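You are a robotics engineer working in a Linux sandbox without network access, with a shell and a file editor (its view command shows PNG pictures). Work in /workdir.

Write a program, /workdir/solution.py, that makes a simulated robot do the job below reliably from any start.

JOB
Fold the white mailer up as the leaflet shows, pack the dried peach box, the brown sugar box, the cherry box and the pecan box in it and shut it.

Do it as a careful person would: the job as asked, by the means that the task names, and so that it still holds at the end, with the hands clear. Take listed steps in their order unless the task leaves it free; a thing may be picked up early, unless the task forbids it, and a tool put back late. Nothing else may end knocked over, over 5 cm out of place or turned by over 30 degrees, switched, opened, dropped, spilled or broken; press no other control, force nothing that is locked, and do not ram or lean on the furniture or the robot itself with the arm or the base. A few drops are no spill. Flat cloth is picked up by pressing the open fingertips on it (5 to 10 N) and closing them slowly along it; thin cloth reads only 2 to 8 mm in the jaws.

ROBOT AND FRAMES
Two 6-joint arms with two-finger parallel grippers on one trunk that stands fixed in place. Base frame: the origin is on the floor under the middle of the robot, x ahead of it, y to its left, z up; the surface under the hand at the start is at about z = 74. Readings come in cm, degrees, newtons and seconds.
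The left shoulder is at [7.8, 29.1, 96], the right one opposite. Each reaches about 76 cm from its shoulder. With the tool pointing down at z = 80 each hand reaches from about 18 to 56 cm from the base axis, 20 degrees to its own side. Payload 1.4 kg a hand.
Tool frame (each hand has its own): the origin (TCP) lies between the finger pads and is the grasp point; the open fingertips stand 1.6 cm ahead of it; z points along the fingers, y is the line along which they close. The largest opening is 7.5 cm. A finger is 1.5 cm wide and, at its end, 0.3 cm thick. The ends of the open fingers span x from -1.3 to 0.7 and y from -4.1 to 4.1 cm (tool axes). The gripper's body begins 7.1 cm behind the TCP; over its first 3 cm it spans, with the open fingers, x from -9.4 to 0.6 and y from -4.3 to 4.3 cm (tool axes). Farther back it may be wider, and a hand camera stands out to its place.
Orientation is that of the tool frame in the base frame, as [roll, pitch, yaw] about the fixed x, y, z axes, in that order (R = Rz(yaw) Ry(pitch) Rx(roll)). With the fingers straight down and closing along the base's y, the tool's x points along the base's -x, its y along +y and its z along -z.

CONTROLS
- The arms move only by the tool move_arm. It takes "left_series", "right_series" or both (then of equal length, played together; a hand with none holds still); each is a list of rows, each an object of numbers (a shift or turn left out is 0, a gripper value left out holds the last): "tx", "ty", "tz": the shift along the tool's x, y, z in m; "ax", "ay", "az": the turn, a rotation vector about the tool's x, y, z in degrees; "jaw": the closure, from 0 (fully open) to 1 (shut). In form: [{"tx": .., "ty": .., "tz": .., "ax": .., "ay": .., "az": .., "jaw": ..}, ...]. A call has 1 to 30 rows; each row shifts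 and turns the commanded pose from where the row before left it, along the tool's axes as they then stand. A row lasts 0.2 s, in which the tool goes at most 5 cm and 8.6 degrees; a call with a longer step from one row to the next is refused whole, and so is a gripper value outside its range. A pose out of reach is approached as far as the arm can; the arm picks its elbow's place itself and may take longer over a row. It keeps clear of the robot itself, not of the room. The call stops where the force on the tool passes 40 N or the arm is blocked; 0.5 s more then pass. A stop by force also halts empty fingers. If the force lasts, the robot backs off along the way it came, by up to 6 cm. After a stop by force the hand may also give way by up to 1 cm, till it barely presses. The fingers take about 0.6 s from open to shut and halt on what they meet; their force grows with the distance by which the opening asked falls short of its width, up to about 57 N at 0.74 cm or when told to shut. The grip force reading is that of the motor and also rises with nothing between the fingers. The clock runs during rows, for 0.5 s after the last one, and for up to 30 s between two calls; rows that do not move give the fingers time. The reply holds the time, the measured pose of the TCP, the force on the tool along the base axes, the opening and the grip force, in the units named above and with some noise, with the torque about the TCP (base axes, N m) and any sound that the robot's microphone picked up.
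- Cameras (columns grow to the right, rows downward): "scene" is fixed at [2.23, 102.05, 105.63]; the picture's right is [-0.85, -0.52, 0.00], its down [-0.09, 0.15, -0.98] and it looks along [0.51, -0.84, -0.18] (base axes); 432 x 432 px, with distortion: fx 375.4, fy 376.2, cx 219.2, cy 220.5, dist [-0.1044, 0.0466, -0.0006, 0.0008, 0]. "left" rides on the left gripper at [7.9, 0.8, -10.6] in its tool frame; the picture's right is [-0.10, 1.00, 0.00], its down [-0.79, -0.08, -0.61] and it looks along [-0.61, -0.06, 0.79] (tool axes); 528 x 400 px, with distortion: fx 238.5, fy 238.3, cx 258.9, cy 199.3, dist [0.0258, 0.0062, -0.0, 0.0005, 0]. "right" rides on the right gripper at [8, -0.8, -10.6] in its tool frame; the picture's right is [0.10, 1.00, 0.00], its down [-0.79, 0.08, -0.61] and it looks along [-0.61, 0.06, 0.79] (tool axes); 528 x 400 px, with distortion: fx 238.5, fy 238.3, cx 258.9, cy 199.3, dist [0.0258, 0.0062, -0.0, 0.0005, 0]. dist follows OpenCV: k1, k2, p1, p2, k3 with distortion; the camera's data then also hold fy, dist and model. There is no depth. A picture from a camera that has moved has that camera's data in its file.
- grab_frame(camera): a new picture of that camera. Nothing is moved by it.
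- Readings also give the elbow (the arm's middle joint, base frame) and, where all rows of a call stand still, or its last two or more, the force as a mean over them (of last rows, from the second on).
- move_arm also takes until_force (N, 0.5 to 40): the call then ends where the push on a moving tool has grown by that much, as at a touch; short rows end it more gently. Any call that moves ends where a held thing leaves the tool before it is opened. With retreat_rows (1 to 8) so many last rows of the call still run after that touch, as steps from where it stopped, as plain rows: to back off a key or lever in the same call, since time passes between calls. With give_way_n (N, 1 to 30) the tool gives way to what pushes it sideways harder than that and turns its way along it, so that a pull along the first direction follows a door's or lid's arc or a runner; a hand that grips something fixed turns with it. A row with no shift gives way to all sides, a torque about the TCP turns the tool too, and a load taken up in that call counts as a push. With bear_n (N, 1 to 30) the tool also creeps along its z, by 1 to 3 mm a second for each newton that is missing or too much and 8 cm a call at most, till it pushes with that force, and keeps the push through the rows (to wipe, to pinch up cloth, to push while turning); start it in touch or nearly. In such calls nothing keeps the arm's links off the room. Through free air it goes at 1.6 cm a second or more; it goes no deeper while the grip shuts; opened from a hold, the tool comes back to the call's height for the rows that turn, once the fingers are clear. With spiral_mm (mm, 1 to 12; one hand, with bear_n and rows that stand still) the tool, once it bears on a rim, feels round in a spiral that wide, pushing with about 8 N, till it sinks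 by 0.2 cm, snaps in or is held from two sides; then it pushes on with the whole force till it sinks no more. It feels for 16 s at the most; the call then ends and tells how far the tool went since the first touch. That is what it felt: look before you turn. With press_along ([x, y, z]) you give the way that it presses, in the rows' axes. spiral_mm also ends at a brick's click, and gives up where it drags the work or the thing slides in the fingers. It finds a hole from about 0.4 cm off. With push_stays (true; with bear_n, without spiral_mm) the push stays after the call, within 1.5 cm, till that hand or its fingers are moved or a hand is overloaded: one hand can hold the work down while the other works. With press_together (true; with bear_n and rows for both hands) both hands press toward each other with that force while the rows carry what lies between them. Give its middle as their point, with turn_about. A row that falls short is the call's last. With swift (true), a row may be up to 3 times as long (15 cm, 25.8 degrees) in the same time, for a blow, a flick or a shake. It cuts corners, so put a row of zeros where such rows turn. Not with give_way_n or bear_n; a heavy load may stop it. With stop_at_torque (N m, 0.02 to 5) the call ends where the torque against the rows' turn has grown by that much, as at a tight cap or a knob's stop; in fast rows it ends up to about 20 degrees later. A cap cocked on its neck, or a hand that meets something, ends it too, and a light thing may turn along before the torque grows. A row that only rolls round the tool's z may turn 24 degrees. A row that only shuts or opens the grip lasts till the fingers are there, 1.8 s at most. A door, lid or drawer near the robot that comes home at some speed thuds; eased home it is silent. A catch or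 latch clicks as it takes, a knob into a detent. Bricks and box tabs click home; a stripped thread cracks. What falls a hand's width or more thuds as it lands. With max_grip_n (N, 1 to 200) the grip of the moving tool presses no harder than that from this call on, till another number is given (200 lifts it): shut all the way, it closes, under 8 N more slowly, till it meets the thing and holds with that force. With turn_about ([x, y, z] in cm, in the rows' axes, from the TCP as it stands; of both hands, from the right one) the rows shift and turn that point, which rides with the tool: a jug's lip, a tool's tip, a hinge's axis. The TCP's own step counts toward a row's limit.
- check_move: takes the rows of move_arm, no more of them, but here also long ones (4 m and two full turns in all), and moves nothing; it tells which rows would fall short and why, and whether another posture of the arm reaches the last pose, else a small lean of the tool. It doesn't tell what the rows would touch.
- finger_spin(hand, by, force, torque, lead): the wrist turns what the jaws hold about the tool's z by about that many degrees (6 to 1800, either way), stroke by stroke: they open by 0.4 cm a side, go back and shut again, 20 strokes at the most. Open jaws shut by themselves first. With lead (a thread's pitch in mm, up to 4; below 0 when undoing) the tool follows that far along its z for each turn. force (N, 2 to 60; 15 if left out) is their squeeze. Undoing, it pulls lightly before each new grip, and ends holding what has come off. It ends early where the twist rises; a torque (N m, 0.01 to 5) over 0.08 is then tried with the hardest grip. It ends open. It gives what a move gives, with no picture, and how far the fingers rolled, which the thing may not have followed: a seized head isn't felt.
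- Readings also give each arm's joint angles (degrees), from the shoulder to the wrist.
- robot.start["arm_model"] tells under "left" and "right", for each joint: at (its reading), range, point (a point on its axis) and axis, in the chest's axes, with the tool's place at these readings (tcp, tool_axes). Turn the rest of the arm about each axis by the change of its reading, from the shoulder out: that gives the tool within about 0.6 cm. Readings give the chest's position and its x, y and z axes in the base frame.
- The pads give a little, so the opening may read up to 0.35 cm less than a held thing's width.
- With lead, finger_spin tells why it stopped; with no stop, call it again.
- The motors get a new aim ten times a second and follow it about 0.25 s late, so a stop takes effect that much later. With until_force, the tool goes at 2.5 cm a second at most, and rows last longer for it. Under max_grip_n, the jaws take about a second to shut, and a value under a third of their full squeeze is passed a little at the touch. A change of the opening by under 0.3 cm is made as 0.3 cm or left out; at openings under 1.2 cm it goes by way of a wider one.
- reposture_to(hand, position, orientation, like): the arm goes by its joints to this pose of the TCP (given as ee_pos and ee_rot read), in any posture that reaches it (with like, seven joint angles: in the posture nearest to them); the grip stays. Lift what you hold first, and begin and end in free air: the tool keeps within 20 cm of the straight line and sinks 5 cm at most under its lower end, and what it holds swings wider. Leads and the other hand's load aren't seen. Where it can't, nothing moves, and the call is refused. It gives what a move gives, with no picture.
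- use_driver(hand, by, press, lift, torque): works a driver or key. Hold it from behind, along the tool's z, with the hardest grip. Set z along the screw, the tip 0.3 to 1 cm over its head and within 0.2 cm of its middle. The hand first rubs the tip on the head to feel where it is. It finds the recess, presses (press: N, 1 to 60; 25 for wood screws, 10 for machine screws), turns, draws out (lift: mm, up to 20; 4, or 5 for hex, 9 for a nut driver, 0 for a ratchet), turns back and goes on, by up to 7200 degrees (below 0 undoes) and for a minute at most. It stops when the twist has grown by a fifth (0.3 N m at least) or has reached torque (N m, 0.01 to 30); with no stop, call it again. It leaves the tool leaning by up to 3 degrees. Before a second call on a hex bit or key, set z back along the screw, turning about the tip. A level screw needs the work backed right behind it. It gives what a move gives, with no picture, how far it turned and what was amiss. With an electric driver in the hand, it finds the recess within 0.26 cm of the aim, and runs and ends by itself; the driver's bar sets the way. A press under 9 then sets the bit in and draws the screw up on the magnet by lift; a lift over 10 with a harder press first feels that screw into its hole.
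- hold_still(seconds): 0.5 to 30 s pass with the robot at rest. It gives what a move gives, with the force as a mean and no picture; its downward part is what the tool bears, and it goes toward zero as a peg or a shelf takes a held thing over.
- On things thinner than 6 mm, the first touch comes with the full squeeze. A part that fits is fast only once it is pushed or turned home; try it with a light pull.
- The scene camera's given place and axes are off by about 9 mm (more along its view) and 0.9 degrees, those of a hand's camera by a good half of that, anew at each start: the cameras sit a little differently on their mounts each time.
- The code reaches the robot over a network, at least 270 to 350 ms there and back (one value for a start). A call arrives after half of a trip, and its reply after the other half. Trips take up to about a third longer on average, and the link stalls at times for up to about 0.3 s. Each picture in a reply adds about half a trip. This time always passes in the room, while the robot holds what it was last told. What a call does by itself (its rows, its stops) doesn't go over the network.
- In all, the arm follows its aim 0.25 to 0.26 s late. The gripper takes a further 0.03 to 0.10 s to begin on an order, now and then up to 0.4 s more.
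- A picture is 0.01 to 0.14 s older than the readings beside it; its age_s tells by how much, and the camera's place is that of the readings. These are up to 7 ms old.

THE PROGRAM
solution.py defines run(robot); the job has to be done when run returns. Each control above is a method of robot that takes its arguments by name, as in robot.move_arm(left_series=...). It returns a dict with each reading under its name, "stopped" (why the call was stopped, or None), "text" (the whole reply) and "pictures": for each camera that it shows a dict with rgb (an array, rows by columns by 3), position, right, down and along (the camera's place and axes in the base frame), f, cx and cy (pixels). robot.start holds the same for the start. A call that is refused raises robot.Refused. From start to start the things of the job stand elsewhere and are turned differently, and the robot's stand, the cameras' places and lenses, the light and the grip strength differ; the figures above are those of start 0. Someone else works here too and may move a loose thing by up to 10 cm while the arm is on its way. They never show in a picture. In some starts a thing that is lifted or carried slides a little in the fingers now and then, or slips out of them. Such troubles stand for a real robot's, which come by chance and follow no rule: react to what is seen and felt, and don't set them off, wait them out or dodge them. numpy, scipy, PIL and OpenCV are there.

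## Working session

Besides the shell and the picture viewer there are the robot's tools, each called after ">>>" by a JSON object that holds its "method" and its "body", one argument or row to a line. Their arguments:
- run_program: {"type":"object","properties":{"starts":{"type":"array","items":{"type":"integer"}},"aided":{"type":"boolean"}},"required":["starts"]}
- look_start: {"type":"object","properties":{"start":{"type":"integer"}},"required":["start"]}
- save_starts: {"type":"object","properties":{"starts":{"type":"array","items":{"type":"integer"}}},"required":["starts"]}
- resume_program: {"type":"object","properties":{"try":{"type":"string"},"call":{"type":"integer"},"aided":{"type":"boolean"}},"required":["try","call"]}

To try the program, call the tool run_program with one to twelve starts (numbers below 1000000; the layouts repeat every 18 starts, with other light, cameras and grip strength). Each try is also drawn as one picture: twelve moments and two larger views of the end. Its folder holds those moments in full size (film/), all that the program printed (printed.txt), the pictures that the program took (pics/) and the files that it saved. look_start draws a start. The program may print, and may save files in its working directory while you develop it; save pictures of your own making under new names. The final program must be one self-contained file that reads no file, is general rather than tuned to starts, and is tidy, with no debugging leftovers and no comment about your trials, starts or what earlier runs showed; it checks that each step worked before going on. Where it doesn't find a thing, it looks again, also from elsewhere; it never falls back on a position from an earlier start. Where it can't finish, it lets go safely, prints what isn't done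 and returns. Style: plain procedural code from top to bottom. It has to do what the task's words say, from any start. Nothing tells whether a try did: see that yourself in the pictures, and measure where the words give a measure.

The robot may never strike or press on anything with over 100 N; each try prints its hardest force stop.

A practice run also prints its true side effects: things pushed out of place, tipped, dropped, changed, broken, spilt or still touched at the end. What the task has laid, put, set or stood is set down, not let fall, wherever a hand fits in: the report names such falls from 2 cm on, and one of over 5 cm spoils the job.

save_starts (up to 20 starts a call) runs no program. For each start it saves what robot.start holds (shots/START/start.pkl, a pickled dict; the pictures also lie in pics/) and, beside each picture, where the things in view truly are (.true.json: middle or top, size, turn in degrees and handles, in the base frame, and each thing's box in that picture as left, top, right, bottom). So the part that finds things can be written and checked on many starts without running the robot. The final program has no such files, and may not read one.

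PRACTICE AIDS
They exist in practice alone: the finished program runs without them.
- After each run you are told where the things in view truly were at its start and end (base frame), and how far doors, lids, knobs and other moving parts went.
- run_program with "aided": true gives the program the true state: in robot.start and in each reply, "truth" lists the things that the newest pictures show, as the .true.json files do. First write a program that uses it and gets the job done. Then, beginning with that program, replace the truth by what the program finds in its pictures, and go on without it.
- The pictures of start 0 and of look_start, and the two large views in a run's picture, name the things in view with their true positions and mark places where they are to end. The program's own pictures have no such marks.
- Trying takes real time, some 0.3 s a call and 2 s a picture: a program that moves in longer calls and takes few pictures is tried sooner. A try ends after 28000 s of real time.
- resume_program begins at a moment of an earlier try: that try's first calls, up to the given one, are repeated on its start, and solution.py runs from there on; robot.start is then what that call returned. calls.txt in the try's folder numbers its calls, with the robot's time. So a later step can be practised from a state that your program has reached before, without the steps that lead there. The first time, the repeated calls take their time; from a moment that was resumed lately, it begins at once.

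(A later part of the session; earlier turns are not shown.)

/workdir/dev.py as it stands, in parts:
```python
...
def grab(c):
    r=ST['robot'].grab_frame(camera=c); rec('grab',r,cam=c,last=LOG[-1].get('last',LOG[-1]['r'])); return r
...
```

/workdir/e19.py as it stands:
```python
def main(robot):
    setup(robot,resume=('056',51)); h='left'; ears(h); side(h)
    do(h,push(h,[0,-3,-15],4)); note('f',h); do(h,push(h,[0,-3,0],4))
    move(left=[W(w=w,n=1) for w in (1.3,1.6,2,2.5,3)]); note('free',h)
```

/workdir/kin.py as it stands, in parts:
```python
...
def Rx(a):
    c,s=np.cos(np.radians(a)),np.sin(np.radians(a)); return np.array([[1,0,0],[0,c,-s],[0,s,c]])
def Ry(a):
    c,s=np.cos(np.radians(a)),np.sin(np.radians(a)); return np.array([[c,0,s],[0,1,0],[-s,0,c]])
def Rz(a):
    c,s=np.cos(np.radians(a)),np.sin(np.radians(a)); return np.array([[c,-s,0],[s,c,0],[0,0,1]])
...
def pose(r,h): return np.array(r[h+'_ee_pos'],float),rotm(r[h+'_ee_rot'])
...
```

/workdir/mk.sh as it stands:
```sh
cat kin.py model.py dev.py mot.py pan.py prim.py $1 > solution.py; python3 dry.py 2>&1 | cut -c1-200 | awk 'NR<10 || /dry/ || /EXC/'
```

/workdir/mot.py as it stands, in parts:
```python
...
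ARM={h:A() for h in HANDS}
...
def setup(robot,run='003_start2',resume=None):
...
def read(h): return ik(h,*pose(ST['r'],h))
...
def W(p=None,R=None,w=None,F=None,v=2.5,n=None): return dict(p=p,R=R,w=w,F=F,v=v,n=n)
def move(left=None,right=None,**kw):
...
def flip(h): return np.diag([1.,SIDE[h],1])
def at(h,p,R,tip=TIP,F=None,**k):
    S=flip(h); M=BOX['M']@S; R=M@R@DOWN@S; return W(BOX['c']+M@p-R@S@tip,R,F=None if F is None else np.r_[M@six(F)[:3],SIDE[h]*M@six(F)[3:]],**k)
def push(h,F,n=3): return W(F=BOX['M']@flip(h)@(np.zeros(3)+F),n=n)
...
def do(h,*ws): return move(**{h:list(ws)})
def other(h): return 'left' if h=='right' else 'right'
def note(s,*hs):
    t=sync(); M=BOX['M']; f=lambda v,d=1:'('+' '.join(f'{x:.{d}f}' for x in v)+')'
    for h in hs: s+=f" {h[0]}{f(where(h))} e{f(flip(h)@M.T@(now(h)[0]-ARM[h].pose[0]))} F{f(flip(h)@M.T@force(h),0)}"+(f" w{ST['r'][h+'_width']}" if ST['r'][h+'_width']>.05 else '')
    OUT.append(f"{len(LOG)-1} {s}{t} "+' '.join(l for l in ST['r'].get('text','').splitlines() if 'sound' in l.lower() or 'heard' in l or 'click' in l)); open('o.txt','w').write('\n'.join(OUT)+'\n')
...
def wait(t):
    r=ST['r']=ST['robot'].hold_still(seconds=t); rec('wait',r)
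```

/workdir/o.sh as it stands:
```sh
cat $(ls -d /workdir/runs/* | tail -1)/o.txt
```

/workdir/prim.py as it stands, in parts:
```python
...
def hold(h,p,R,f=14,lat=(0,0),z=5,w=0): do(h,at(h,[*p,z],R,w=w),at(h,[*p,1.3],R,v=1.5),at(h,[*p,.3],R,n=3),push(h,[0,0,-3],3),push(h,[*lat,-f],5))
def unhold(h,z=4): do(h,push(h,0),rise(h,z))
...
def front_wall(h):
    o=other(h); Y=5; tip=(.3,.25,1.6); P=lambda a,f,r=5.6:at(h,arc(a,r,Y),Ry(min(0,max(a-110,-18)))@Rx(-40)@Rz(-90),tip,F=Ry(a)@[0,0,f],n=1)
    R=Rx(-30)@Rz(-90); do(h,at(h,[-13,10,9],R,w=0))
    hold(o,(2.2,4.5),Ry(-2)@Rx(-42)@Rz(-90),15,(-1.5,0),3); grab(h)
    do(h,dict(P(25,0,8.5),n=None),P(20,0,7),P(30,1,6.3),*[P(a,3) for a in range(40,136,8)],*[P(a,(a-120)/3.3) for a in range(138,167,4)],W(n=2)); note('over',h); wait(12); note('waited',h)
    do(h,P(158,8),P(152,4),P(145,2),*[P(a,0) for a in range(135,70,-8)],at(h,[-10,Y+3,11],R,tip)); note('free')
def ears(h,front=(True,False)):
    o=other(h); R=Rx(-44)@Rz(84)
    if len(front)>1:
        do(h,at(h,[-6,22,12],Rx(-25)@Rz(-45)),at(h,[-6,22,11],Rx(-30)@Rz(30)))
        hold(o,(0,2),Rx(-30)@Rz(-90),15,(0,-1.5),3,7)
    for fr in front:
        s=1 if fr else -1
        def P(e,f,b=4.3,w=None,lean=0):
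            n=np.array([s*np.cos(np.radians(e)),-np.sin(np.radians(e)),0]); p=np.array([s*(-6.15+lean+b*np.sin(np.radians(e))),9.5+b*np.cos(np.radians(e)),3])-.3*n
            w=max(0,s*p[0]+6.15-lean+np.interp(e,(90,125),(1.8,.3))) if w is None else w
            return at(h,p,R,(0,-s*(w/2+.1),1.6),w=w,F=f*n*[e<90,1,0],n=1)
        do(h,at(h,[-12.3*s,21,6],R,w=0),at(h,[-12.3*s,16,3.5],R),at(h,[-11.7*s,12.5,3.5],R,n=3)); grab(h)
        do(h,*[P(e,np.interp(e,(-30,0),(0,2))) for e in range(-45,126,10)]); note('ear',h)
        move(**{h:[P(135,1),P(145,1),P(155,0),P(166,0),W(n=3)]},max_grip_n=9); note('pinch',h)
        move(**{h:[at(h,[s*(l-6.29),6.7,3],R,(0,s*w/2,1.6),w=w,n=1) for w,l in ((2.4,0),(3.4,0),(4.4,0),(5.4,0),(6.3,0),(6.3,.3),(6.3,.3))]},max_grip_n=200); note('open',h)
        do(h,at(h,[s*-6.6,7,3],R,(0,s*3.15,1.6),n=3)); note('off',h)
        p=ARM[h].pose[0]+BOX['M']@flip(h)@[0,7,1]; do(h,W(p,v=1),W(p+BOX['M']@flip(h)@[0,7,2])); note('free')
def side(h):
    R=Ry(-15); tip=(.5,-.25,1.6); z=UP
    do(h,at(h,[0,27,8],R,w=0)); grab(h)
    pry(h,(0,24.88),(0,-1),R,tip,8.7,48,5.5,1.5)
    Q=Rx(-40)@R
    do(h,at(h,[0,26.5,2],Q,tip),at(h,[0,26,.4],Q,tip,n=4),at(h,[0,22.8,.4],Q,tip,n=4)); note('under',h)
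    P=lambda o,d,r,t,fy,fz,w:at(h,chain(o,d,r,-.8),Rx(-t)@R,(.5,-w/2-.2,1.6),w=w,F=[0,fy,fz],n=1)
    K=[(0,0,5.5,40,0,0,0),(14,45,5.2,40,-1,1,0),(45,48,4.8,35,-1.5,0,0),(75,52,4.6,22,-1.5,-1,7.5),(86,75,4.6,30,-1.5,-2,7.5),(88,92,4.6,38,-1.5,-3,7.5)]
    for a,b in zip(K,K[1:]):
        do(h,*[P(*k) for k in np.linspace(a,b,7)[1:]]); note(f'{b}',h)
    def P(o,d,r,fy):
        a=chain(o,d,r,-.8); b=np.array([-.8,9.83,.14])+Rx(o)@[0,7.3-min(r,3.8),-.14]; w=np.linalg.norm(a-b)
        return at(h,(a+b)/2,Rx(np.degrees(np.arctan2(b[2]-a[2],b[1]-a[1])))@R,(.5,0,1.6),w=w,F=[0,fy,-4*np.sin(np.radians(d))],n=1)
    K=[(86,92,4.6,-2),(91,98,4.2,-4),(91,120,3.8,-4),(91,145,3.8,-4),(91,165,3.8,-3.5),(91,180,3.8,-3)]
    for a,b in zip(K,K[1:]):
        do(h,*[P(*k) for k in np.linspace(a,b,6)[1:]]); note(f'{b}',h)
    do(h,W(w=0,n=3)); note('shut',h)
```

```bash
cd /workdir && cat runs/057_start2/o.txt && ls runs/057_start2 runs/057_start2/film runs/057_start2/pics && cat dry.py && cat mont.py
```

```text
56 ear l(-4.8 7.7 3.0) e(0.2 -0.1 0.2) F(-1 -1 -0) w3.98 F=83 B=83 lfe=124 rbe=-44 M[40.7, -0.3, 74.1] 2 t0 
57 pinch l(-6.0 5.8 2.6) e(-0.2 0.4 -0.4) F(-0 -2 -0) w1.55 lfe=165 M[40.7, -0.4, 74.1] 1 t0 
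58 open l(-3.6 6.5 2.9) e(-0.7 -0.0 -0.3) F(2 0 1) w6.35 lfe=84 
59 off l(-3.7 6.8 3.1) e(-0.2 0.1 -0.2) F(1 -1 -0) w6.33 
60 free 
63 ear l(4.4 7.2 3.0) e(-0.1 0.1 -0.2) F(0 -2 -1) w4.0 B=89 lbe=126 
64 pinch l(5.9 6.2 2.8) e(0.2 0.8 -0.2) F(1 -4 -2) w1.52 B=85 L=-57 lbe=163 lW=30 
65 open l(3.6 6.9 2.7) e(0.7 -0.1 -0.1) F(-1 1 0) w6.3 F=82 B=87 lfe=85 lbe=102 lW=21 
66 off l(3.6 7.2 2.7) e(0.1 -0.0 -0.1) F(-1 1 1) w6.35 F=82 B=86 lfe=83 lbe=97 
67 free B=87 lfe=82 lbe=84 
71 touch4 l(0.2 25.9 0.1) e(-0.2 0.8 -0.0) F(0 -7 -4) 
72 touch4 l(0.2 25.2 0.1) e(-0.2 0.1 -0.0) F(0 -8 -5) 
74 load l(0.3 25.2 0.2) e(0.0 -0.1 0.0) F(-0 -5 -5) 
75 pry l(0.2 21.9 6.3) e(-0.0 -0.4 -0.3) F(-0 -4 -1) lt=34 lI=22 
76 free lt=12 lI=6 
77 under l(0.1 23.4 0.2) e(-0.3 0.3 -0.1) F(1 -2 -1) 
78 (14, 45, 5.2, 40, -1, 1, 0) l(-0.3 20.5 6.8) e(-0.0 -0.0 0.1) F(-0 -2 -1) lO=15 lt=28 lI=16 
79 (45, 48, 4.8, 35, -1.5, 0, 0) l(-0.2 15.2 10.9) e(0.1 -0.1 0.1) F(0 -2 -2) lO=45 lt=30 lI=17 
80 (75, 52, 4.6, 22, -1.5, -1, 7.5) l(-0.5 11.8 10.6) e(-0.2 -0.8 0.3) F(0 -0 -2) w7.5 B=85 lfe=88 lbe=88 lO=82 lt=27 lI=15 
81 (86, 75, 4.6, 30, -1.5, -2, 7.5) l(-0.8 9.5 7.9) e(-0.4 0.4 0.2) F(1 -4 -4) w7.47 lfe=90 lbe=90 lO=90 lt=42 lI=20 
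82 (88, 92, 4.6, 38, -1.5, -3, 7.5) l(-0.9 8.9 7.3) e(-0.6 0.8 1.5) F(5 -14 -17) w7.47 lfe=92 lbe=93 lt=48 lI=13 
83 (91, 98, 4.2, -4) l(-0.7 8.3 7.8) e(-0.3 0.7 2.2) F(5 -19 -22) w6.17 lfe=95 lbe=99 lO=91 lt=49 lI=11 M[40.8, -0.5, 74.1] 2 t0 
84 (91, 120, 3.8, -4) l(-0.6 7.8 6.1) e(-0.1 -0.2 1.2) F(2 -7 -9) w4.58 B=85 lfe=102 lbe=110 lO=92 lt=78 lI=22 M[40.9, -0.6, 74.1] 2 t0 
left the tool
86 (91, 145, 3.8, -4) l(-0.4 8.4 4.7) e(-0.1 0.0 0.5) F(1 -5 -6) w3.08 lfe=94 lbe=94 lO=91 lt=74 lI=68 
left the tool
88 (91, 165, 3.8, -3.5) l(-0.4 9.0 4.3) e(-0.0 0.0 0.4) F(1 -4 -4) w1.85 lfe=92 lbe=90 lt=76 lI=88 
89 (91, 180, 3.8, -3) l(-0.3 9.1 4.2) e(-0.0 -0.3 0.4) F(-0 -3 -1) w1.4 lbe=92 lt=75 lI=96 
90 shut l(-0.3 9.1 4.2) e(-0.0 -0.2 0.4) F(-0 -3 -1) w1.4 lI=97 
91 f l(-0.4 9.0 4.2) e(-0.0 -0.3 0.5) F(0 -3 -17) w1.38 lt=74 lI=97 
93 free l(-0.1 8.5 4.3) e(0.2 -0.9 0.6) F(-0 -2 -1) w3.0 lfe=89 lbe=89 lO=89 lt=63 lI=87 
runs/057_start2:
calls.txt
film
film.png
log.pkl
o.txt
pics
printed.txt
solution.py

runs/057_start2/film:
00_0s.png
01_14s.png
02_37s.png
03_52s.png
04_70s.png
05_84s.png
06_119s.png
07_138s.png
08_172s.png
09_194s.png
10_234s.png
11_258s.png

runs/057_start2/pics:
075_left.json
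075_left.png
084_left.json
084_left.png
093_left.json
093_left.png
import pickle,sys,runpy,numpy as np
from scipy.spatial.transform import Rotation as Rot
g=runpy.run_path('solution.py'); G=g['run'].__globals__
class R:
    class Refused(Exception): pass
    def __init__(s):
        s.start=pickle.load(open('runs/003_start2/log.pkl','rb'))[0]['r']
    def reply(s,**k):
        d=dict(s.start); import copy; d["truth"]=[] if G["BOX"] else d["truth"]
        for h,a in G['ARM'].items():
            p,Q=G['fk'](h,a.q); d[h+'_ee_pos']=list(p); d[h+'_ee_rot']=list(Rot.from_matrix(Q).as_euler('xyz',degrees=True))
        return d
    def __getattr__(s,n): return s.reply
G['ST']['dry']=1; G['dump']=lambda:0; g['run'](R()); print('dry ok',len(G['LOG']))
import cv2,sys,numpy as np
def mont(files,cols,out,scale=1.0,rot=False):
    ims=[cv2.imread(f) if isinstance(f,str) else f for f in files]
    if rot: ims=[cv2.rotate(i,cv2.ROTATE_180) for i in ims]
    ims=[cv2.resize(i,None,fx=scale,fy=scale,interpolation=cv2.INTER_AREA if scale<1 else cv2.INTER_CUBIC) for i in ims]
    h=max(i.shape[0] for i in ims);w=max(i.shape[1] for i in ims)
    rows=(len(ims)+cols-1)//cols
    M=np.zeros((rows*h,cols*w,3),np.uint8)
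    for k,i in enumerate(ims):
        M[k//cols*h:k//cols*h+i.shape[0],k%cols*w:k%cols*w+i.shape[1]]=i
    cv2.imwrite(out,M)
if __name__=='__main__':
    mont(sys.argv[4:],int(sys.argv[2]),sys.argv[1],float(sys.argv[3]))
```

```bash
cd /workdir && cat runs/056_start2/o.txt | head -60
```

```text
3 drag M[30.4, 0.5, 74.2] -2 t0 
4 drag M[28.4, 0.1, 74.2] 0 t0 
5 dragged M[28.3, 0.0, 74.2] 1 t0 
10 touch4 l(20.5 15.1 0.1) e(-0.2 -0.2 0.0) F(0 -6 -4) 
12 load l(20.6 15.1 0.2) e(0.1 -0.0 0.1) F(0 -5 -7) 
13 pry l(20.3 14.3 3.7) e(-0.0 0.7 -0.9) F(-1 -6 1) lW=34 M[28.3, 0.0, 74.2] 0 t0 
14 free lW=13 
15 scoop l(20.0 11.6 2.3) e(-0.4 0.5 -0.5) F(0 -1 -0) w4.97 lW=16 
16 grip l(20.2 11.3 2.2) e(-0.2 0.2 0.0) F(1 -1 -1) w0.2 lW=40 M[28.3, 0.1, 74.2] 0 t0 
21 tilt l(16.7 10.4 19.2) e(-0.3 0.1 -0.6) F(1 -1 -0) w0.2 B=2 L=3 lW=32 rfe=4 M[37.9, -0.3, 80.9] 4 t26 
23 pinned r(-7.3 -0.3 0.5) e(0.6 -0.1 0.2) F(-1 -0 -14) F=32 B=6 L=-1 lW=40 rfe=1 M[38.9, -0.1, 77.5] 1 t33 
24 front l(2.6 11.3 25.9) e(0.1 0.3 -0.5) F(-2 1 1) w0.2 F=71 L=2 lO=1 rO=2 M[35.4, 0.0, 80.0] 2 t72 
25 half l(16.2 11.3 15.4) e(-0.3 0.3 -0.6) F(-1 -0 1) w0.2 F=29 B=1 L=1 lO=2 M[39.0, -0.1, 77.2] 1 t29 
28 floor r(-2.9 -0.4 0.6) e(-0.1 -0.3 0.2) F(3 -0 -19) l(14.3 11.5 11.4) e(-0.0 0.3 -0.8) F(-0 -0 1) w0.2 F=30 B=41 L=10 lO=0 lW=35 rO=0 M[39.8, -0.1, 74.1] 1 t0 
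30 (62, -6) l(12.3 11.6 12.8) e(0.1 0.1 -0.4) F(-7 2 4) w0.2 B=60 L=-4 lW=30 
31 (85, -24) l(9.7 11.7 13.8) e(0.6 0.0 -0.3) F(-10 3 -2) w0.2 B=77 L=-15 lW=24 
32 (105, -40) l(6.5 11.8 14.0) e(0.2 0.1 0.0) F(-9 2 -5) w0.2 B=101 L=-35 lW=22 
33 (120, -53) l(2.9 11.8 11.9) e(-1.3 0.1 -1.4) F(-5 1 -6) w0.2 B=135 L=-72 lbe=-1 lW=21 rbe=-1 
34 (135, -66) l(1.9 11.8 11.6) e(-0.5 0.1 -0.6) F(-4 1 -9) w0.2 B=140 L=-72 lbe=-9 rbe=-9 
35 (150, -79) l(0.9 11.8 10.8) e(-0.2 0.1 0.0) F(-1 -1 -13) w0.2 B=148 L=-76 lbe=-29 lW=20 rbe=-29 
36 (166, -93) l(-0.4 11.8 9.0) e(-0.4 0.1 0.1) F(1 -2 -17) w0.2 B=162 L=-88 lbe=-79 rbe=-79 
38 (125, -62) l(3.8 11.7 12.8) e(-0.2 0.1 -0.1) F(-0 0 -1) w0.2 B=124 L=-60 lbe=-45 lW=23 rbe=-45 M[39.9, -0.1, 74.1] 1 t0 
39 back l(9.8 11.7 13.3) e(0.3 0.2 0.1) F(-2 1 0) w0.2 B=88 L=-42 lW=26 
42 free L=-45 lW=21 
44 away 
48 over l(-1.4 4.1 2.6) e(-0.3 -0.5 0.7) F(5 -1 -17) F=160 lfe=-70 rfe=-70 M[40.0, 0.0, 74.1] 1 t0 
49 waited l(-1.4 4.1 2.5) e(-0.2 -0.5 0.6) F(5 -1 -16) F=161 lfe=-78 rfe=-78 
50 free F=96 lfe=-44 rfe=-44 
56 ear l(-7.7 8.2 3.6) e(-1.2 0.9 -0.1) F(5 -13 -6) w3.9 F=119 B=86 lfe=2 lt=1 M[41.1, -0.5, 74.2] -5 t0 
57 pinch l(-8.2 5.1 3.5) e(-0.4 0.1 -0.3) F(1 -1 -0) w1.73 F=101 B=85 L=-46 M[42.3, -1.1, 74.1] -13 t0 
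58 open l(-8.3 4.7 4.5) e(-2.2 -0.6 0.2) F(6 -1 -3) w6.22 F=110 B=84 lfe=10 lO=-2 M[44.1, -1.5, 74.2] -25 t1 
59 off l(-8.7 4.9 4.2) e(-1.5 -0.9 0.0) F(4 1 -2) w6.25 F=103 B=83 L=-47 lO=-0 M[45.8, -2.9, 74.2] -38 t0 
60 free F=96 lfe=-3 lt=0 M[46.1, -2.9, 74.1] -41 t0 
63 ear l(-0.1 4.7 6.6) e(-5.0 -2.5 2.6) F(2 -0 -1) w3.98 F=90 lfe=-7 
64 pinch l(-0.1 3.4 5.6) e(-6.2 -2.1 1.7) F(-0 -0 -0) w1.77 
65 open l(-0.2 5.4 5.7) e(-3.7 -1.7 2.2) F(2 0 -1) w6.3 F=81 lO=0 rfe=-37 M[45.9, -2.7, 74.1] -41 t0 
66 off l(-0.6 5.4 5.0) e(-4.4 -2.1 1.6) F(2 0 -1) w6.3 
67 free 
71 touch4 l(-1.5 20.0 0.9) e(-1.9 -4.9 0.7) F(1 0 4) 
73 load l(-1.2 19.9 0.4) e(0.3 -0.1 0.3) F(-0 -5 -6) 
74 pry l(-2.5 13.2 4.1) e(-1.3 -3.6 -2.5) F(0 -0 0) M[45.9, -2.6, 74.1] -41 t0 
75 free 
76 under l(-5.2 19.6 4.0) e(-5.8 -3.6 3.7) F(-0 -1 -0) 
77 (14, 45, 5.2, 40, -1, 1, 0) l(-3.5 18.2 8.6) e(-3.4 -2.5 2.0) F(1 0 1) 
78 (45, 48, 4.8, 35, -1.5, 0, 0) l(-1.4 13.9 13.6) e(-1.3 -1.6 2.8) F(-1 -0 1) 
79 (75, 52, 4.6, 22, -1.5, -1, 7.5) l(-0.0 11.8 13.8) e(0.1 -0.8 3.5) F(0 0 -0) w7.5 
80 (86, 75, 4.6, 30, -1.5, -2, 7.5) l(0.8 9.6 11.2) e(1.0 0.4 3.4) F(-0 -0 1) w7.5 
81 (88, 92, 4.6, 38, -1.5, -3, 7.5) l(0.3 8.3 7.9) e(0.5 0.0 2.2) F(-0 -0 1) w7.5 
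82 (91, 98, 4.2, -4) l(0.6 6.6 8.9) e(0.8 -1.0 3.2) F(0 -1 -1) w6.3 
83 (91, 120, 3.8, -4) l(1.6 6.9 7.8) e(1.8 -1.0 2.9) F(-0 -0 1) w4.72 
84 (91, 145, 3.8, -4) l(-1.3 5.6 2.7) e(-0.9 -2.7 -1.5) F(1 -0 -1) w3.23 rbe=-45 M[45.8, -2.6, 74.1] -41 t0 
85 (91, 165, 3.8, -3.5) l(-1.2 6.2 2.7) e(-0.8 -2.6 -1.2) F(0 0 -0) w1.93 
86 (91, 180, 3.8, -3) l(-0.8 7.3 2.8) e(-0.4 -2.0 -0.9) F(0 -0 1) w1.02 
87 shut l(-0.7 7.4 2.8) e(-0.4 -1.9 -1.0) F(-0 -0 2) 
88 f l(-2.7 6.9 0.4) e(-2.3 -2.4 -3.4) F(-1 -1 -7) 
90 free l(0.0 7.2 3.5) e(0.4 -2.1 -0.3) F(0 0 -1) w3.0 
```

View /workdir/runs/057_start2/film.png

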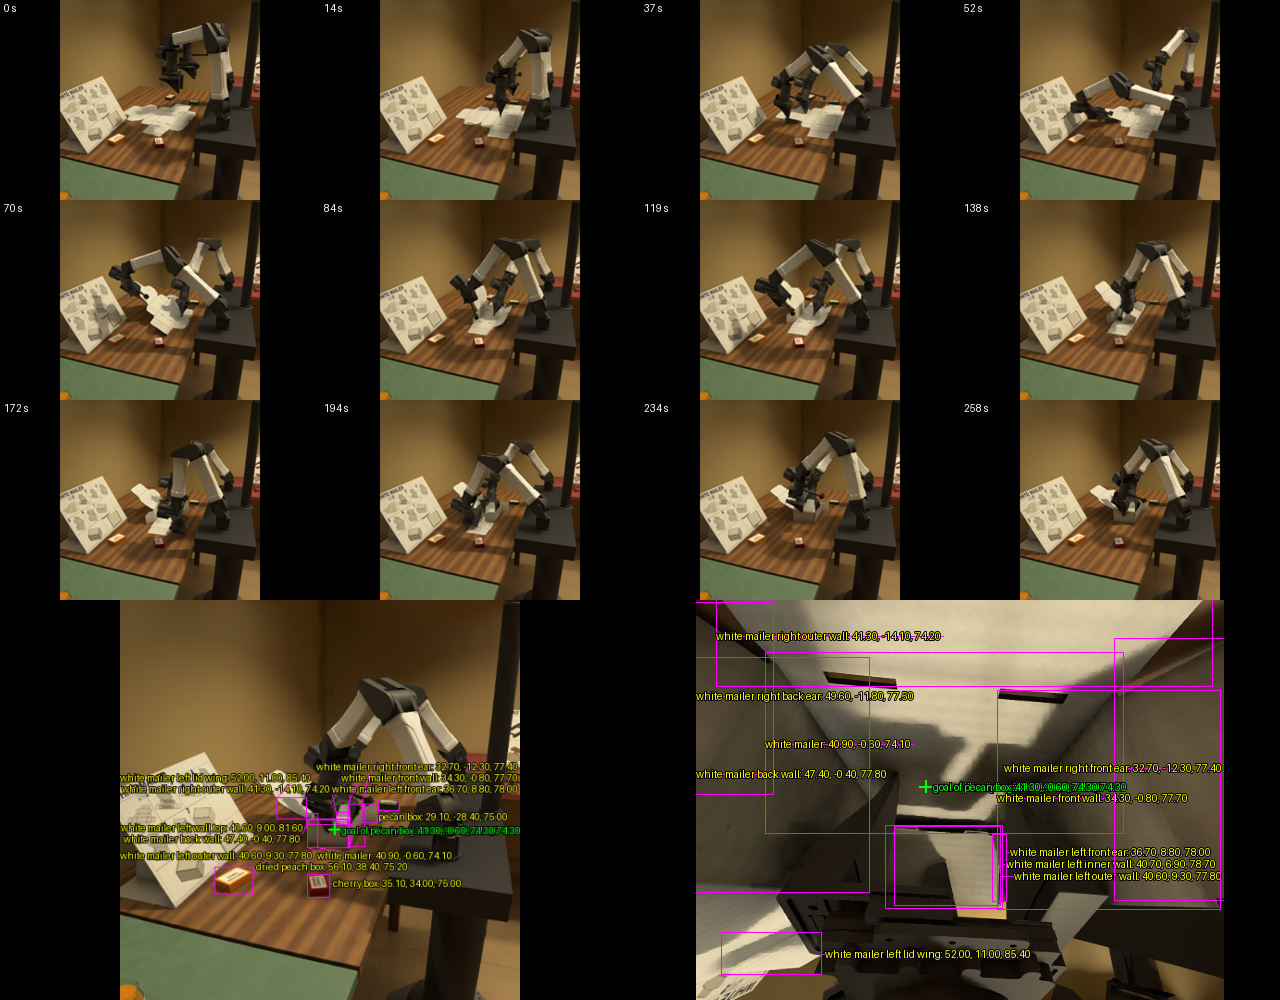

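```bash
cd /workdir && sed -i 's/hold(o,(0,2),Rx(-30)@Rz(-90),15,(0,-1.5),3,7)/hold(o,(0,2),Rx(-30)@Rz(-90),15,(0,-1.5),3,5.2)/' prim.py && sh mk.sh e19.py
```

```text
dry ok 91
```

>>> {"method": "resume_program", "body": {
  "try": "056_start2",
  "call": 51,
  "aided": true
}}

```text
start 2: the program ran to its end; ended at 244 s after 34 calls; force stops 1, the hardest at 61 N; side effects: gift is still touched; gift left inner is still touched; picture: runs/058_start2/film.png
truly, at the start (base frame, cm): white mailer middle [39.0, 1.5, 74.1], turned -98.0 degrees; dried peach box middle [56.1, 38.4, 75.2], turned -106.0 degrees; white mailer inside top [39.4, 1.5, 74.3], turned -98.0 degrees; brown sugar box middle [49.1, -33.2, 75.2], turned 78.0 degrees; cherry box middle [35.1, 34.0, 75.0], turned 117.0 degrees; pecan box middle [29.1, -28.4, 75.0], turned 1.0 degrees; white mailer left front ear middle [31.1, 15.0, 74.1], turned to -0.0 degrees (shut 90.0, open 0.0); white mailer right front ear middle [27.8, -9.3, 74.1], turned to -0.0 degrees (shut 90.0, open 0.0); white mailer left outer wall middle [40.9, 14.9, 74.1], turned to 0.0 degrees (shut 90.0, open 0.0); white mailer left wall top middle [41.4, 18.8, 74.1], turned to 0.0 degrees (shut 90.0, open 0.0); white mailer front wall middle [29.4, 2.8, 74.1], turned to 0.0 degrees (shut 90.0, open 0.0); white mailer left inner wall middle [41.9, 22.7, 74.1], turned to 0.0 degrees (shut 90.0, open 0.0); white mailer right outer wall middle [37.2, -11.9, 74.1], turned to -0.0 degrees (shut 90.0, open 0.0); white mailer right wall top middle [36.7, -15.8, 74.1], turned to 0.0 degrees (shut 90.0, open 0.0); white mailer right inner wall middle [36.2, -19.7, 74.1], turned to 0.0 degrees (shut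 90.0, open 0.0); white mailer left back ear middle [50.3, 12.4, 74.1], turned to 0.0 degrees (shut 90.0, open 0.0)
truly, at the end (base frame, cm): white mailer middle [40.2, -0.2, 74.1], turned -88.0 degrees; dried peach box middle [56.1, 38.4, 75.2], turned -106.0 degrees; white mailer inside top [40.6, -0.2, 74.3], turned -88.0 degrees; cherry box middle [35.1, 34.0, 75.0], turned 117.0 degrees; pecan box middle [29.1, -28.4, 75.0], turned 1.0 degrees; white mailer left inner wall middle [40.0, 5.3, 80.5], turned to 28.5 degrees (shut 90.0, open 0.0); white mailer left wall top middle [39.8, 9.1, 81.5], turned to 77.1 degrees (shut 90.0, open 0.0); white mailer left outer wall middle [39.8, 9.5, 77.8], turned to 91.4 degrees (shut 90.0, open 0.0); white mailer left front ear middle [35.9, 8.7, 78.0], turned to 99.6 degrees (shut 90.0, open 0.0); white mailer left back ear middle [43.6, 8.8, 77.9], turned to 103.4 degrees (shut 90.0, open 0.0); white mailer front wall middle [33.6, -0.5, 77.7], turned to 82.6 degrees (shut 90.0, open 0.0); white mailer back wall middle [46.7, 0.1, 77.8], turned to 84.5 degrees (shut 90.0, open 0.0); white mailer right outer wall middle [40.7, -13.7, 74.2], turned to 0.1 degrees (shut 90.0, open 0.0); white mailer right front ear middle [32.1, -12.0, 77.4], turned to -44.3 degrees (shut 90.0, open 0.0); white mailer right back ear middle [49.1, -11.3, 77.5], turned to -45.2 degrees (shut 90.0, open 0.0); white mailer left lid wing middle [50.9, 11.5, 85.7], turned to 21.3 degrees (shut 90.0, open 0.0)
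truly, parts that move: white mailer left front ear turns from 90 (shut) to 0 (open) degrees: -0 at the start, -44.3 to 165.1 on the way, 99.6 at the end; white mailer right front ear turns from 90 (shut) to 0 (open) degrees: -0 at the start, -44.3 to -0 on the way, -44.3 at the end; white mailer left outer wall turns from 90 (shut) to 0 (open) degrees: 0 at the start, 0 to 91.9 on the way, 91.4 at the end; white mailer left wall top turns from 90 (shut) to 0 (open) degrees: 0 at the start, 0 to 77.1 on the way, 77.1 at the end; white mailer front wall turns from 90 (shut) to 0 (open) degrees: 0 at the start, 0 to 96.3 on the way, 82.6 at the end; white mailer left inner wall turns from 90 (shut) to 0 (open) degrees: 0 at the start, 0 to 28.8 on the way, 28.5 at the end; white mailer right outer wall turns from 90 (shut) to 0 (open) degrees: -0 at the start, -0 to 0.1 on the way, 0.1 at the end; white mailer right wall top turns from 90 (shut) to 0 (open) degrees: 0 at the start, 0 to 0.4 on the way, 0.4 at the end
```

```bash
cd /workdir && sh o.sh
```

```text
56 ear l(-4.6 7.5 3.0) e(0.2 -0.1 0.2) F(-0 -2 -1) w4.05 F=87 B=84 L=-46 lfe=126 M[40.3, -0.1, 74.1] 1 t0 
57 pinch l(-5.7 5.8 2.7) e(-0.0 0.3 -0.2) F(-0 -2 -1) w1.62 F=90 lfe=165 
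58 open l(-3.3 6.5 3.0) e(-0.4 -0.0 -0.2) F(1 -0 -0) w6.28 F=91 lfe=85 
59 off l(-3.7 6.8 3.2) e(-0.2 0.0 -0.1) F(1 -1 -1) w6.28 
60 free F=91 lfe=76 
63 ear l(4.6 7.1 3.0) e(-0.2 -0.0 -0.2) F(0 -2 -0) w4.0 B=86 L=-47 lbe=126 M[40.1, -0.2, 74.1] 2 t0 
64 pinch l(5.9 6.1 2.7) e(0.2 0.7 -0.3) F(1 -4 -1) w1.65 B=84 L=-57 lbe=162 lW=31 
65 open l(3.7 6.8 3.2) e(0.8 -0.1 0.4) F(-2 1 0) w6.33 F=86 B=88 L=-49 lfe=76 lbe=108 lW=26 
66 off l(3.7 7.0 3.1) e(0.2 -0.2 0.3) F(-1 1 0) w6.35 lfe=74 lbe=104 lW=22 
67 free lfe=68 lbe=83 
71 touch4 l(0.3 25.3 0.1) e(-0.2 0.1 -0.0) F(0 -6 -5) 
73 load l(0.3 25.2 0.2) e(0.0 -0.1 0.0) F(0 -5 -6) 
74 pry l(0.3 22.0 6.4) e(0.0 -0.3 -0.2) F(-0 -4 -2) lt=34 lI=22 
75 free lt=12 lI=6 
76 under l(0.1 23.4 0.2) e(-0.4 0.3 -0.1) F(1 -2 -1) 
77 (14, 45, 5.2, 40, -1, 1, 0) l(-0.2 20.4 6.7) e(0.1 -0.1 0.1) F(-1 -1 0) lO=14 lt=29 lI=16 
78 (45, 48, 4.8, 35, -1.5, 0, 0) l(-0.3 15.1 11.1) e(0.1 -0.2 0.3) F(-0 -1 -1) F=82 B=87 lfe=79 lO=45 lt=32 lI=18 
79 (75, 52, 4.6, 22, -1.5, -1, 7.5) l(-0.5 11.7 10.8) e(-0.2 -0.9 0.5) F(1 -0 -2) w7.5 B=85 lfe=88 lbe=88 lO=81 lt=28 lI=16 
80 (86, 75, 4.6, 30, -1.5, -2, 7.5) l(-0.7 9.4 8.0) e(-0.3 0.3 0.2) F(1 -4 -4) w7.47 lfe=90 lbe=90 lO=90 lt=42 lI=19 
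81 (88, 92, 4.6, 38, -1.5, -3, 7.5) l(-0.8 8.7 7.4) e(-0.5 0.5 1.6) F(5 -13 -17) w7.5 lfe=99 lbe=104 lO=91 lt=46 lI=13 
82 (91, 98, 4.2, -4) l(-0.7 8.2 7.9) e(-0.3 0.7 2.2) F(6 -19 -22) w6.25 lfe=103 lbe=109 lt=48 lI=11 
83 (91, 120, 3.8, -4) l(-0.8 7.7 8.6) e(-0.3 -0.1 3.6) F(7 -20 -29) w4.75 lfe=103 lt=51 lI=9 M[40.2, -0.2, 74.1] 2 t0 
84 (91, 145, 3.8, -4) l(-0.8 7.6 9.1) e(-0.4 -0.6 4.8) F(8 -18 -36) w3.2 lfe=104 lbe=112 lO=92 lt=56 lI=3 
EXC 85 Stop('stopped in row 5 (left hand): the force on the tool passed its limit at 61 N (the readings are from after the stop); the commanded pose is now the measured one []') main:386>side:383>do:210>move:163>send:187
```

```bash
cd /workdir && python3 - <<'E'
s=open('prim.py').read()
i=s.index('def ears'); j=s.index('def side')
s=s[:i]+'''def ears(h,front=(False,True)):
    o=other(h); R=Rx(-44)@Rz(84)
    if len(front)>1:
        do(h,at(h,[-6,22,12],Rx(-25)@Rz(-45)),at(h,[-6,22,11],Rx(-30)@Rz(30)))
        hold(o,(0,4),Rx(-25)@Rz(-90),15,(0,-1.5),3,5.2)
    for fr in front:
        s=1 if fr else -1
        def P(e,f,b=4.3,w=None,lean=0):
            n=np.array([s*np.cos(np.radians(e)),-np.sin(np.radians(e)),0]); p=np.array([s*(-6.15+lean+b*np.sin(np.radians(e))),9.5+b*np.cos(np.radians(e)),3])-.3*n
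            w=max(0,s*p[0]+6.15-lean+np.interp(e,(90,125),(1.8,.3))) if w is None else w
            return at(h,p,R,(0,-s*(w/2+.1),1.6),w=w,F=f*n*[e<90,1,0],n=1)
        do(h,at(h,[-12.3*s,21,6],R,w=0),at(h,[-12.3*s,16,3.5],R),at(h,[-11.7*s,12.5,3.5],R,n=3)); grab(h)
        do(h,*[P(e,np.interp(e,(-30,0),(0,2))) for e in range(-45,126,10)]); note('ear',h)
        move(**{h:[P(135,1),P(145,1),P(155,0),P(166,0),W(n=3)]},max_grip_n=9); wait(8); note('pinch',h)
        move(**{h:[at(h,[s*(.2-6.29),6.7,3],R,(0,s*w/2,1.6),w=w,n=1) for w in ((2.4,3.2,4,4) if fr else (2.4,3.4,4.4,5.4,6.4,7.4,7.4))]},max_grip_n=200); note('open',h)
        if fr: do(h,at(h,[-6.1,7.5,5],R,(0,2,1.6),n=3),at(h,[-5.9,9,10],R,(0,2,1.6),n=5))
        else:
            do(h,at(h,[s*-6.5,7,3],R,(0,s*3.7,1.6),n=3)); note('off',h)
            p=ARM[h].pose[0]+BOX['M']@flip(h)@[0,7,1]; do(h,W(p,v=1),W(p+BOX['M']@flip(h)@[0,7,2]))
        note('free')
'''+s[j:]
open('prim.py','w').write(s)
E
sh mk.sh e19.py
```

```text
dry ok 92
```

>>> {"method": "resume_program", "body": {
  "try": "056_start2",
  "call": 51,
  "aided": true
}}

```text
start 2: the program ran to its end; ended at 272 s after 42 calls; force stops 0; side effects: gift is still touched; gift left side is still touched; gift left inner is still touched; picture: runs/059_start2/film.png
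truly, at the start (base frame, cm): white mailer middle [39.0, 1.5, 74.1], turned -98.0 degrees; dried peach box middle [56.1, 38.4, 75.2], turned -106.0 degrees; white mailer inside top [39.4, 1.5, 74.3], turned -98.0 degrees; brown sugar box middle [49.1, -33.2, 75.2], turned 78.0 degrees; cherry box middle [35.1, 34.0, 75.0], turned 117.0 degrees; pecan box middle [29.1, -28.4, 75.0], turned 1.0 degrees; white mailer left front ear middle [31.1, 15.0, 74.1], turned to -0.0 degrees (shut 90.0, open 0.0); white mailer right front ear middle [27.8, -9.3, 74.1], turned to -0.0 degrees (shut 90.0, open 0.0); white mailer left outer wall middle [40.9, 14.9, 74.1], turned to 0.0 degrees (shut 90.0, open 0.0); white mailer left wall top middle [41.4, 18.8, 74.1], turned to 0.0 degrees (shut 90.0, open 0.0); white mailer front wall middle [29.4, 2.8, 74.1], turned to 0.0 degrees (shut 90.0, open 0.0); white mailer left inner wall middle [41.9, 22.7, 74.1], turned to 0.0 degrees (shut 90.0, open 0.0); white mailer right outer wall middle [37.2, -11.9, 74.1], turned to -0.0 degrees (shut 90.0, open 0.0); white mailer right wall top middle [36.7, -15.8, 74.1], turned to 0.0 degrees (shut 90.0, open 0.0); white mailer right inner wall middle [36.2, -19.7, 74.1], turned to 0.0 degrees (shut 90.0, open 0.0); white mailer left back ear middle [50.3, 12.4, 74.1], turned to 0.0 degrees (shut 90.0, open 0.0)
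truly, at the end (base frame, cm): white mailer middle [40.2, -0.2, 74.1], turned -88.0 degrees; dried peach box middle [56.1, 38.4, 75.2], turned -106.0 degrees; white mailer inside top [40.6, -0.2, 74.3], turned -88.0 degrees; cherry box middle [35.1, 34.0, 75.0], turned 117.0 degrees; pecan box middle [29.1, -28.4, 75.0], turned 1.0 degrees; white mailer left wall top middle [40.0, 9.2, 81.4], turned to 89.9 degrees (shut 90.0, open 0.0); white mailer left inner wall middle [40.0, 6.5, 78.7], turned to 48.3 degrees (shut 90.0, open 0.0); white mailer left outer wall middle [39.9, 9.6, 77.8], turned to 90.4 degrees (shut 90.0, open 0.0); white mailer left front ear middle [36.6, 9.1, 77.6], turned to 92.0 degrees (shut 90.0, open 0.0); white mailer left back ear middle [43.5, 9.3, 77.8], turned to 90.8 degrees (shut 90.0, open 0.0); white mailer front wall middle [34.1, -0.4, 77.8], turned to 91.0 degrees (shut 90.0, open 0.0); white mailer back wall middle [46.6, -0.1, 77.8], turned to 86.6 degrees (shut 90.0, open 0.0); white mailer right outer wall middle [40.6, -13.7, 74.2], turned to 0.0 degrees (shut 90.0, open 0.0); white mailer right front ear middle [32.5, -11.9, 77.7], turned to -44.3 degrees (shut 90.0, open 0.0); white mailer right back ear middle [48.8, -11.4, 77.5], turned to -45.2 degrees (shut 90.0, open 0.0); white mailer left lid wing middle [50.9, 11.3, 85.6], turned to 20.9 degrees (shut 90.0, open 0.0)
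truly, parts that move: white mailer left front ear turns from 90 (shut) to 0 (open) degrees: -0 at the start, -44.3 to 165 on the way, 92 at the end; white mailer right front ear turns from 90 (shut) to 0 (open) degrees: -0 at the start, -44.3 to -0 on the way, -44.3 at the end; white mailer left outer wall turns from 90 (shut) to 0 (open) degrees: 0 at the start, 0 to 90.6 on the way, 90.4 at the end; white mailer left wall top turns from 90 (shut) to 0 (open) degrees: 0 at the start, 0 to 99.5 on the way, 89.9 at the end; white mailer front wall turns from 90 (shut) to 0 (open) degrees: 0 at the start, 0 to 96.3 on the way, 91 at the end; white mailer left inner wall turns from 90 (shut) to 0 (open) degrees: 0 at the start, 0 to 61.7 on the way, 48.3 at the end; white mailer right outer wall turns from 90 (shut) to 0 (open) degrees: -0 at the start, -0 to -0 on the way, 0 at the end; white mailer right wall top turns from 90 (shut) to 0 (open) degrees: 0 at the start, 0 to 0.4 on the way, 0.4 at the end
```

```bash
cd /workdir && sh o.sh
```

```text
56 ear l(4.5 7.1 2.9) e(-0.4 0.0 -0.3) F(0 -2 -0) w4.05 F=94 B=87 L=-48 lbe=126 M[39.9, -0.1, 74.1] 3 t0 
58 pinch l(5.9 6.0 2.6) e(0.2 0.6 -0.4) F(0 -3 -1) w1.48 B=85 L=-57 lbe=164 lW=31 
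59 open l(2.6 7.2 2.3) e(0.2 0.2 -0.5) F(-0 -1 0) w7.38 B=91 lbe=98 lW=21 
60 off l(2.9 7.3 2.4) e(0.0 -0.0 -0.3) F(-1 1 1) w7.38 B=88 
61 free L=-53 
64 ear l(-4.6 7.3 3.0) e(0.2 -0.1 0.1) F(0 -2 -1) w4.03 F=87 B=87 lfe=128 M[40.1, -0.1, 74.1] 2 t0 
66 pinch l(-5.8 5.7 2.9) e(-0.1 0.2 -0.0) F(-1 0 1) w1.57 lfe=165 
67 open l(-4.4 6.4 3.2) e(-0.3 -0.2 0.1) F(0 1 0) w4.03 F=90 lfe=137 
68 free F=92 lfe=108 M[40.2, -0.1, 74.1] 2 t0 
72 touch4 l(0.1 25.7 0.1) e(-0.3 0.5 -0.0) F(0 -7 -4) 
73 touch4 l(0.1 25.1 0.1) e(-0.4 0.0 -0.0) F(0 -8 -5) 
75 load l(0.1 25.1 0.2) e(0.0 -0.0 0.0) F(0 -6 -6) 
76 pry l(0.1 21.9 6.4) e(0.0 -0.3 -0.2) F(-0 -4 -2) lt=38 lI=18 
77 free lt=14 lI=4 
78 under l(-0.0 23.4 0.2) e(-0.5 0.3 -0.1) F(1 -2 -1) 
79 (14, 45, 5.2, 40, -1, 1, 0) l(-0.3 20.5 6.6) e(0.0 0.0 -0.0) F(-0 -2 -1) lO=14 lt=31 lI=13 
80 (45, 48, 4.8, 35, -1.5, 0, 0) l(-0.3 15.2 10.9) e(0.0 -0.1 0.1) F(0 -2 -2) lO=44 lt=35 lI=14 
81 (75, 52, 4.6, 22, -1.5, -1, 7.5) l(-0.5 11.7 10.7) e(-0.2 -0.8 0.4) F(0 0 -1) w7.5 lfe=107 lO=81 lt=30 lI=12 
82 (86, 75, 4.6, 30, -1.5, -2, 7.5) l(-0.7 9.3 7.5) e(-0.4 0.1 -0.2) F(1 -2 -3) w7.5 lO=91 lt=51 lI=16 
83 (88, 92, 4.6, 38, -1.5, -3, 7.5) l(-0.9 8.4 5.5) e(-0.5 0.2 -0.3) F(1 -3 -4) w7.5 lt=66 lI=26 
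84 (91, 98, 4.2, -4) l(-0.6 7.5 6.0) e(-0.3 -0.0 0.3) F(1 -7 -8) w6.1 lO=90 lt=69 lI=23 
left the tool
86 (91, 120, 3.8, -4) l(-0.6 7.8 6.6) e(-0.2 -0.0 1.6) F(4 -11 -16) w4.67 lt=67 lI=25 
87 (91, 145, 3.8, -4) l(-0.6 7.9 7.2) e(-0.3 -0.4 2.9) F(6 -13 -26) w3.98 lt=65 lI=27 
88 (91, 165, 3.8, -3.5) l(-0.5 9.0 5.5) e(-0.1 -0.1 1.6) F(3 -6 -11) w1.85 F=91 lfe=94 lbe=93 lt=99 lI=56 M[40.2, -0.2, 74.1] 2 t0 
89 (91, 180, 3.8, -3) l(-0.3 9.1 5.3) e(0.0 -0.3 1.6) F(2 -4 -9) w1.57 lfe=93 lbe=92 lt=100 lI=61 
90 shut l(-0.3 9.1 5.3) e(0.0 -0.3 1.6) F(2 -4 -9) w1.57 lbe=91 
91 f l(-0.4 9.0 5.2) e(-0.1 -0.4 1.4) F(2 -4 -23) w1.57 lfe=93 lbe=90 
93 free l(0.1 8.4 5.4) e(0.4 -1.0 1.6) F(2 -3 -7) w3.0 lfe=92 lt=90 lI=48 
```

```bash
cd /workdir && python3 - <<'E'
s=open('prim.py').read()
s=s.replace("wait(12); note('waited',h)","wait(1.5); note('waited',h)").replace("wait(8); note('pinch',h)","fr or wait(3); note('pinch',h)")
i=s.index("    def P(o,d,r,fy):")
s=s[:i]+'''    roll(h)
def roll(h,K=[(86,92,50,4.6,-2,-4),(91,98,58,4.4,-4,-4),(91,120,75,4.2,-4,-3),(91,145,80,4.2,-4,-1),(91,160,70,4,-3.5,2),(91,180,68,3.8,-3,2)]):
    R=Ry(-15)
    def P(o,d,t,r,fy,fz):
        e=np.array([-.8,9.83,.14]); a=e+Rx(o)@[0,7.3,0]+Rx(o+t)@[0,.69,0]+Rx(o+d)@[0,r,-.14]; b=e+Rx(o)@[0,7.3-min(r,3.8),-.14]; w=np.linalg.norm(a-b)
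        return at(h,(a+b)/2,Rx(max(np.degrees(np.arctan2(b[2]-a[2],b[1]-a[1])),d-180))@R,(.5,0,1.6),w=w,F=[0,fy,fz],n=1)
    for a,b in zip(K,K[1:]):
        do(h,*[P(*k) for k in np.linspace(a,b,6)[1:]]); note(f'{b}',h)
'''
open('prim.py','w').write(s)
open('e20.py','w').write('''def main(robot):
    setup(robot,resume=('056',44)); h='left'; front_wall(h); unhold('right',3); ears(h); side(h)
    move(left=W(w=0,n=5),max_grip_n=9); note('shut',h)
    for f in (10,16,22,28):
        do(h,push(h,[0,-3,-f],4)); note(f'f{f}',h)
    do(h,push(h,[0,-3,0],4))
    move(left=[W(w=w,n=1) for w in (1.3,1.6,2,2.5,3)],max_grip_n=200); note('free',h)
''')
E
sh mk.sh e20.py
```

```text
dry ok 94
```

>>> {"method": "resume_program", "body": {
  "try": "056_start2",
  "call": 44,
  "aided": true
}}

```text
start 2: the program ran to its end; ended at 254 s after 51 calls; force stops 0; side effects: gift is still touched; gift left side is still touched; gift left inner is still touched; picture: runs/060_start2/film.png
truly, at the start (base frame, cm): white mailer middle [39.0, 1.5, 74.1], turned -98.0 degrees; dried peach box middle [56.1, 38.4, 75.2], turned -106.0 degrees; white mailer inside top [39.4, 1.5, 74.3], turned -98.0 degrees; brown sugar box middle [49.1, -33.2, 75.2], turned 78.0 degrees; cherry box middle [35.1, 34.0, 75.0], turned 117.0 degrees; pecan box middle [29.1, -28.4, 75.0], turned 1.0 degrees; white mailer left front ear middle [31.1, 15.0, 74.1], turned to -0.0 degrees (shut 90.0, open 0.0); white mailer right front ear middle [27.8, -9.3, 74.1], turned to -0.0 degrees (shut 90.0, open 0.0); white mailer left outer wall middle [40.9, 14.9, 74.1], turned to 0.0 degrees (shut 90.0, open 0.0); white mailer left wall top middle [41.4, 18.8, 74.1], turned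 to 0.0 degrees (shut 90.0, open 0.0); white mailer front wall middle [29.4, 2.8, 74.1], turned to 0.0 degrees (shut 90.0, open 0.0); white mailer left inner wall middle [41.9, 22.7, 74.1], turned to 0.0 degrees (shut 90.0, open 0.0); white mailer right outer wall middle [37.2, -11.9, 74.1], turned to -0.0 degrees (shut 90.0, open 0.0); white mailer right wall top middle [36.7, -15.8, 74.1], turned to 0.0 degrees (shut 90.0, open 0.0); white mailer right inner wall middle [36.2, -19.7, 74.1], turned to 0.0 degrees (shut 90.0, open 0.0); white mailer left back ear middle [50.3, 12.4, 74.1], turned to 0.0 degrees (shut 90.0, open 0.0)
truly, at the end (base frame, cm): white mailer middle [40.1, -0.2, 74.1], turned -87.0 degrees; dried peach box middle [56.1, 38.4, 75.2], turned -106.0 degrees; white mailer inside top [40.5, -0.2, 74.3], turned -87.0 degrees; cherry box middle [35.1, 34.0, 75.0], turned 117.0 degrees; pecan box middle [29.1, -28.4, 75.0], turned 1.0 degrees; white mailer left inner wall middle [39.7, 7.3, 78.3], turned to 60.8 degrees (shut 90.0, open 0.0); white mailer left outer wall middle [39.6, 9.7, 77.8], turned to 89.3 degrees (shut 90.0, open 0.0); white mailer left wall top middle [39.6, 9.3, 81.4], turned to 91.2 degrees (shut 90.0, open 0.0); white mailer left front ear middle [36.2, 9.1, 77.7], turned to 89.5 degrees (shut 90.0, open 0.0); white mailer left back ear middle [43.2, 9.5, 77.8], turned to 89.5 degrees (shut 90.0, open 0.0); white mailer front wall middle [33.8, -0.5, 77.8], turned to 88.7 degrees (shut 90.0, open 0.0); white mailer back wall middle [46.4, 0.1, 77.8], turned to 87.2 degrees (shut 90.0, open 0.0); white mailer right outer wall middle [40.7, -13.7, 74.2], turned to 0.5 degrees (shut 90.0, open 0.0); white mailer right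 front ear middle [32.6, -12.2, 77.6], turned to -40.0 degrees (shut 90.0, open 0.0); white mailer right back ear middle [48.9, -11.3, 77.6], turned to -45.2 degrees (shut 90.0, open 0.0); white mailer left lid wing middle [50.4, 11.5, 85.6], turned to 20.9 degrees (shut 90.0, open 0.0)
truly, parts that move: white mailer left front ear turns from 90 (shut) to 0 (open) degrees: -0 at the start, -76.2 to 167.6 on the way, 89.5 at the end; white mailer right front ear turns from 90 (shut) to 0 (open) degrees: -0 at the start, -76.2 to 4.5 on the way, -40 at the end; white mailer left outer wall turns from 90 (shut) to 0 (open) degrees: 0 at the start, 0 to 90.4 on the way, 89.3 at the end; white mailer left wall top turns from 90 (shut) to 0 (open) degrees: 0 at the start, 0 to 99.5 on the way, 91.2 at the end; white mailer front wall turns from 90 (shut) to 0 (open) degrees: 0 at the start, 0 to 160.8 on the way, 88.7 at the end; white mailer left inner wall turns from 90 (shut) to 0 (open) degrees: 0 at the start, 0 to 67.5 on the way, 60.8 at the end; white mailer right outer wall turns from 90 (shut) to 0 (open) degrees: -0 at the start, -0 to 1.9 on the way, 0.5 at the end; white mailer right wall top turns from 90 (shut) to 0 (open) degrees: 0 at the start, -0.1 to 0.4 on the way, 0.4 at the end
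```

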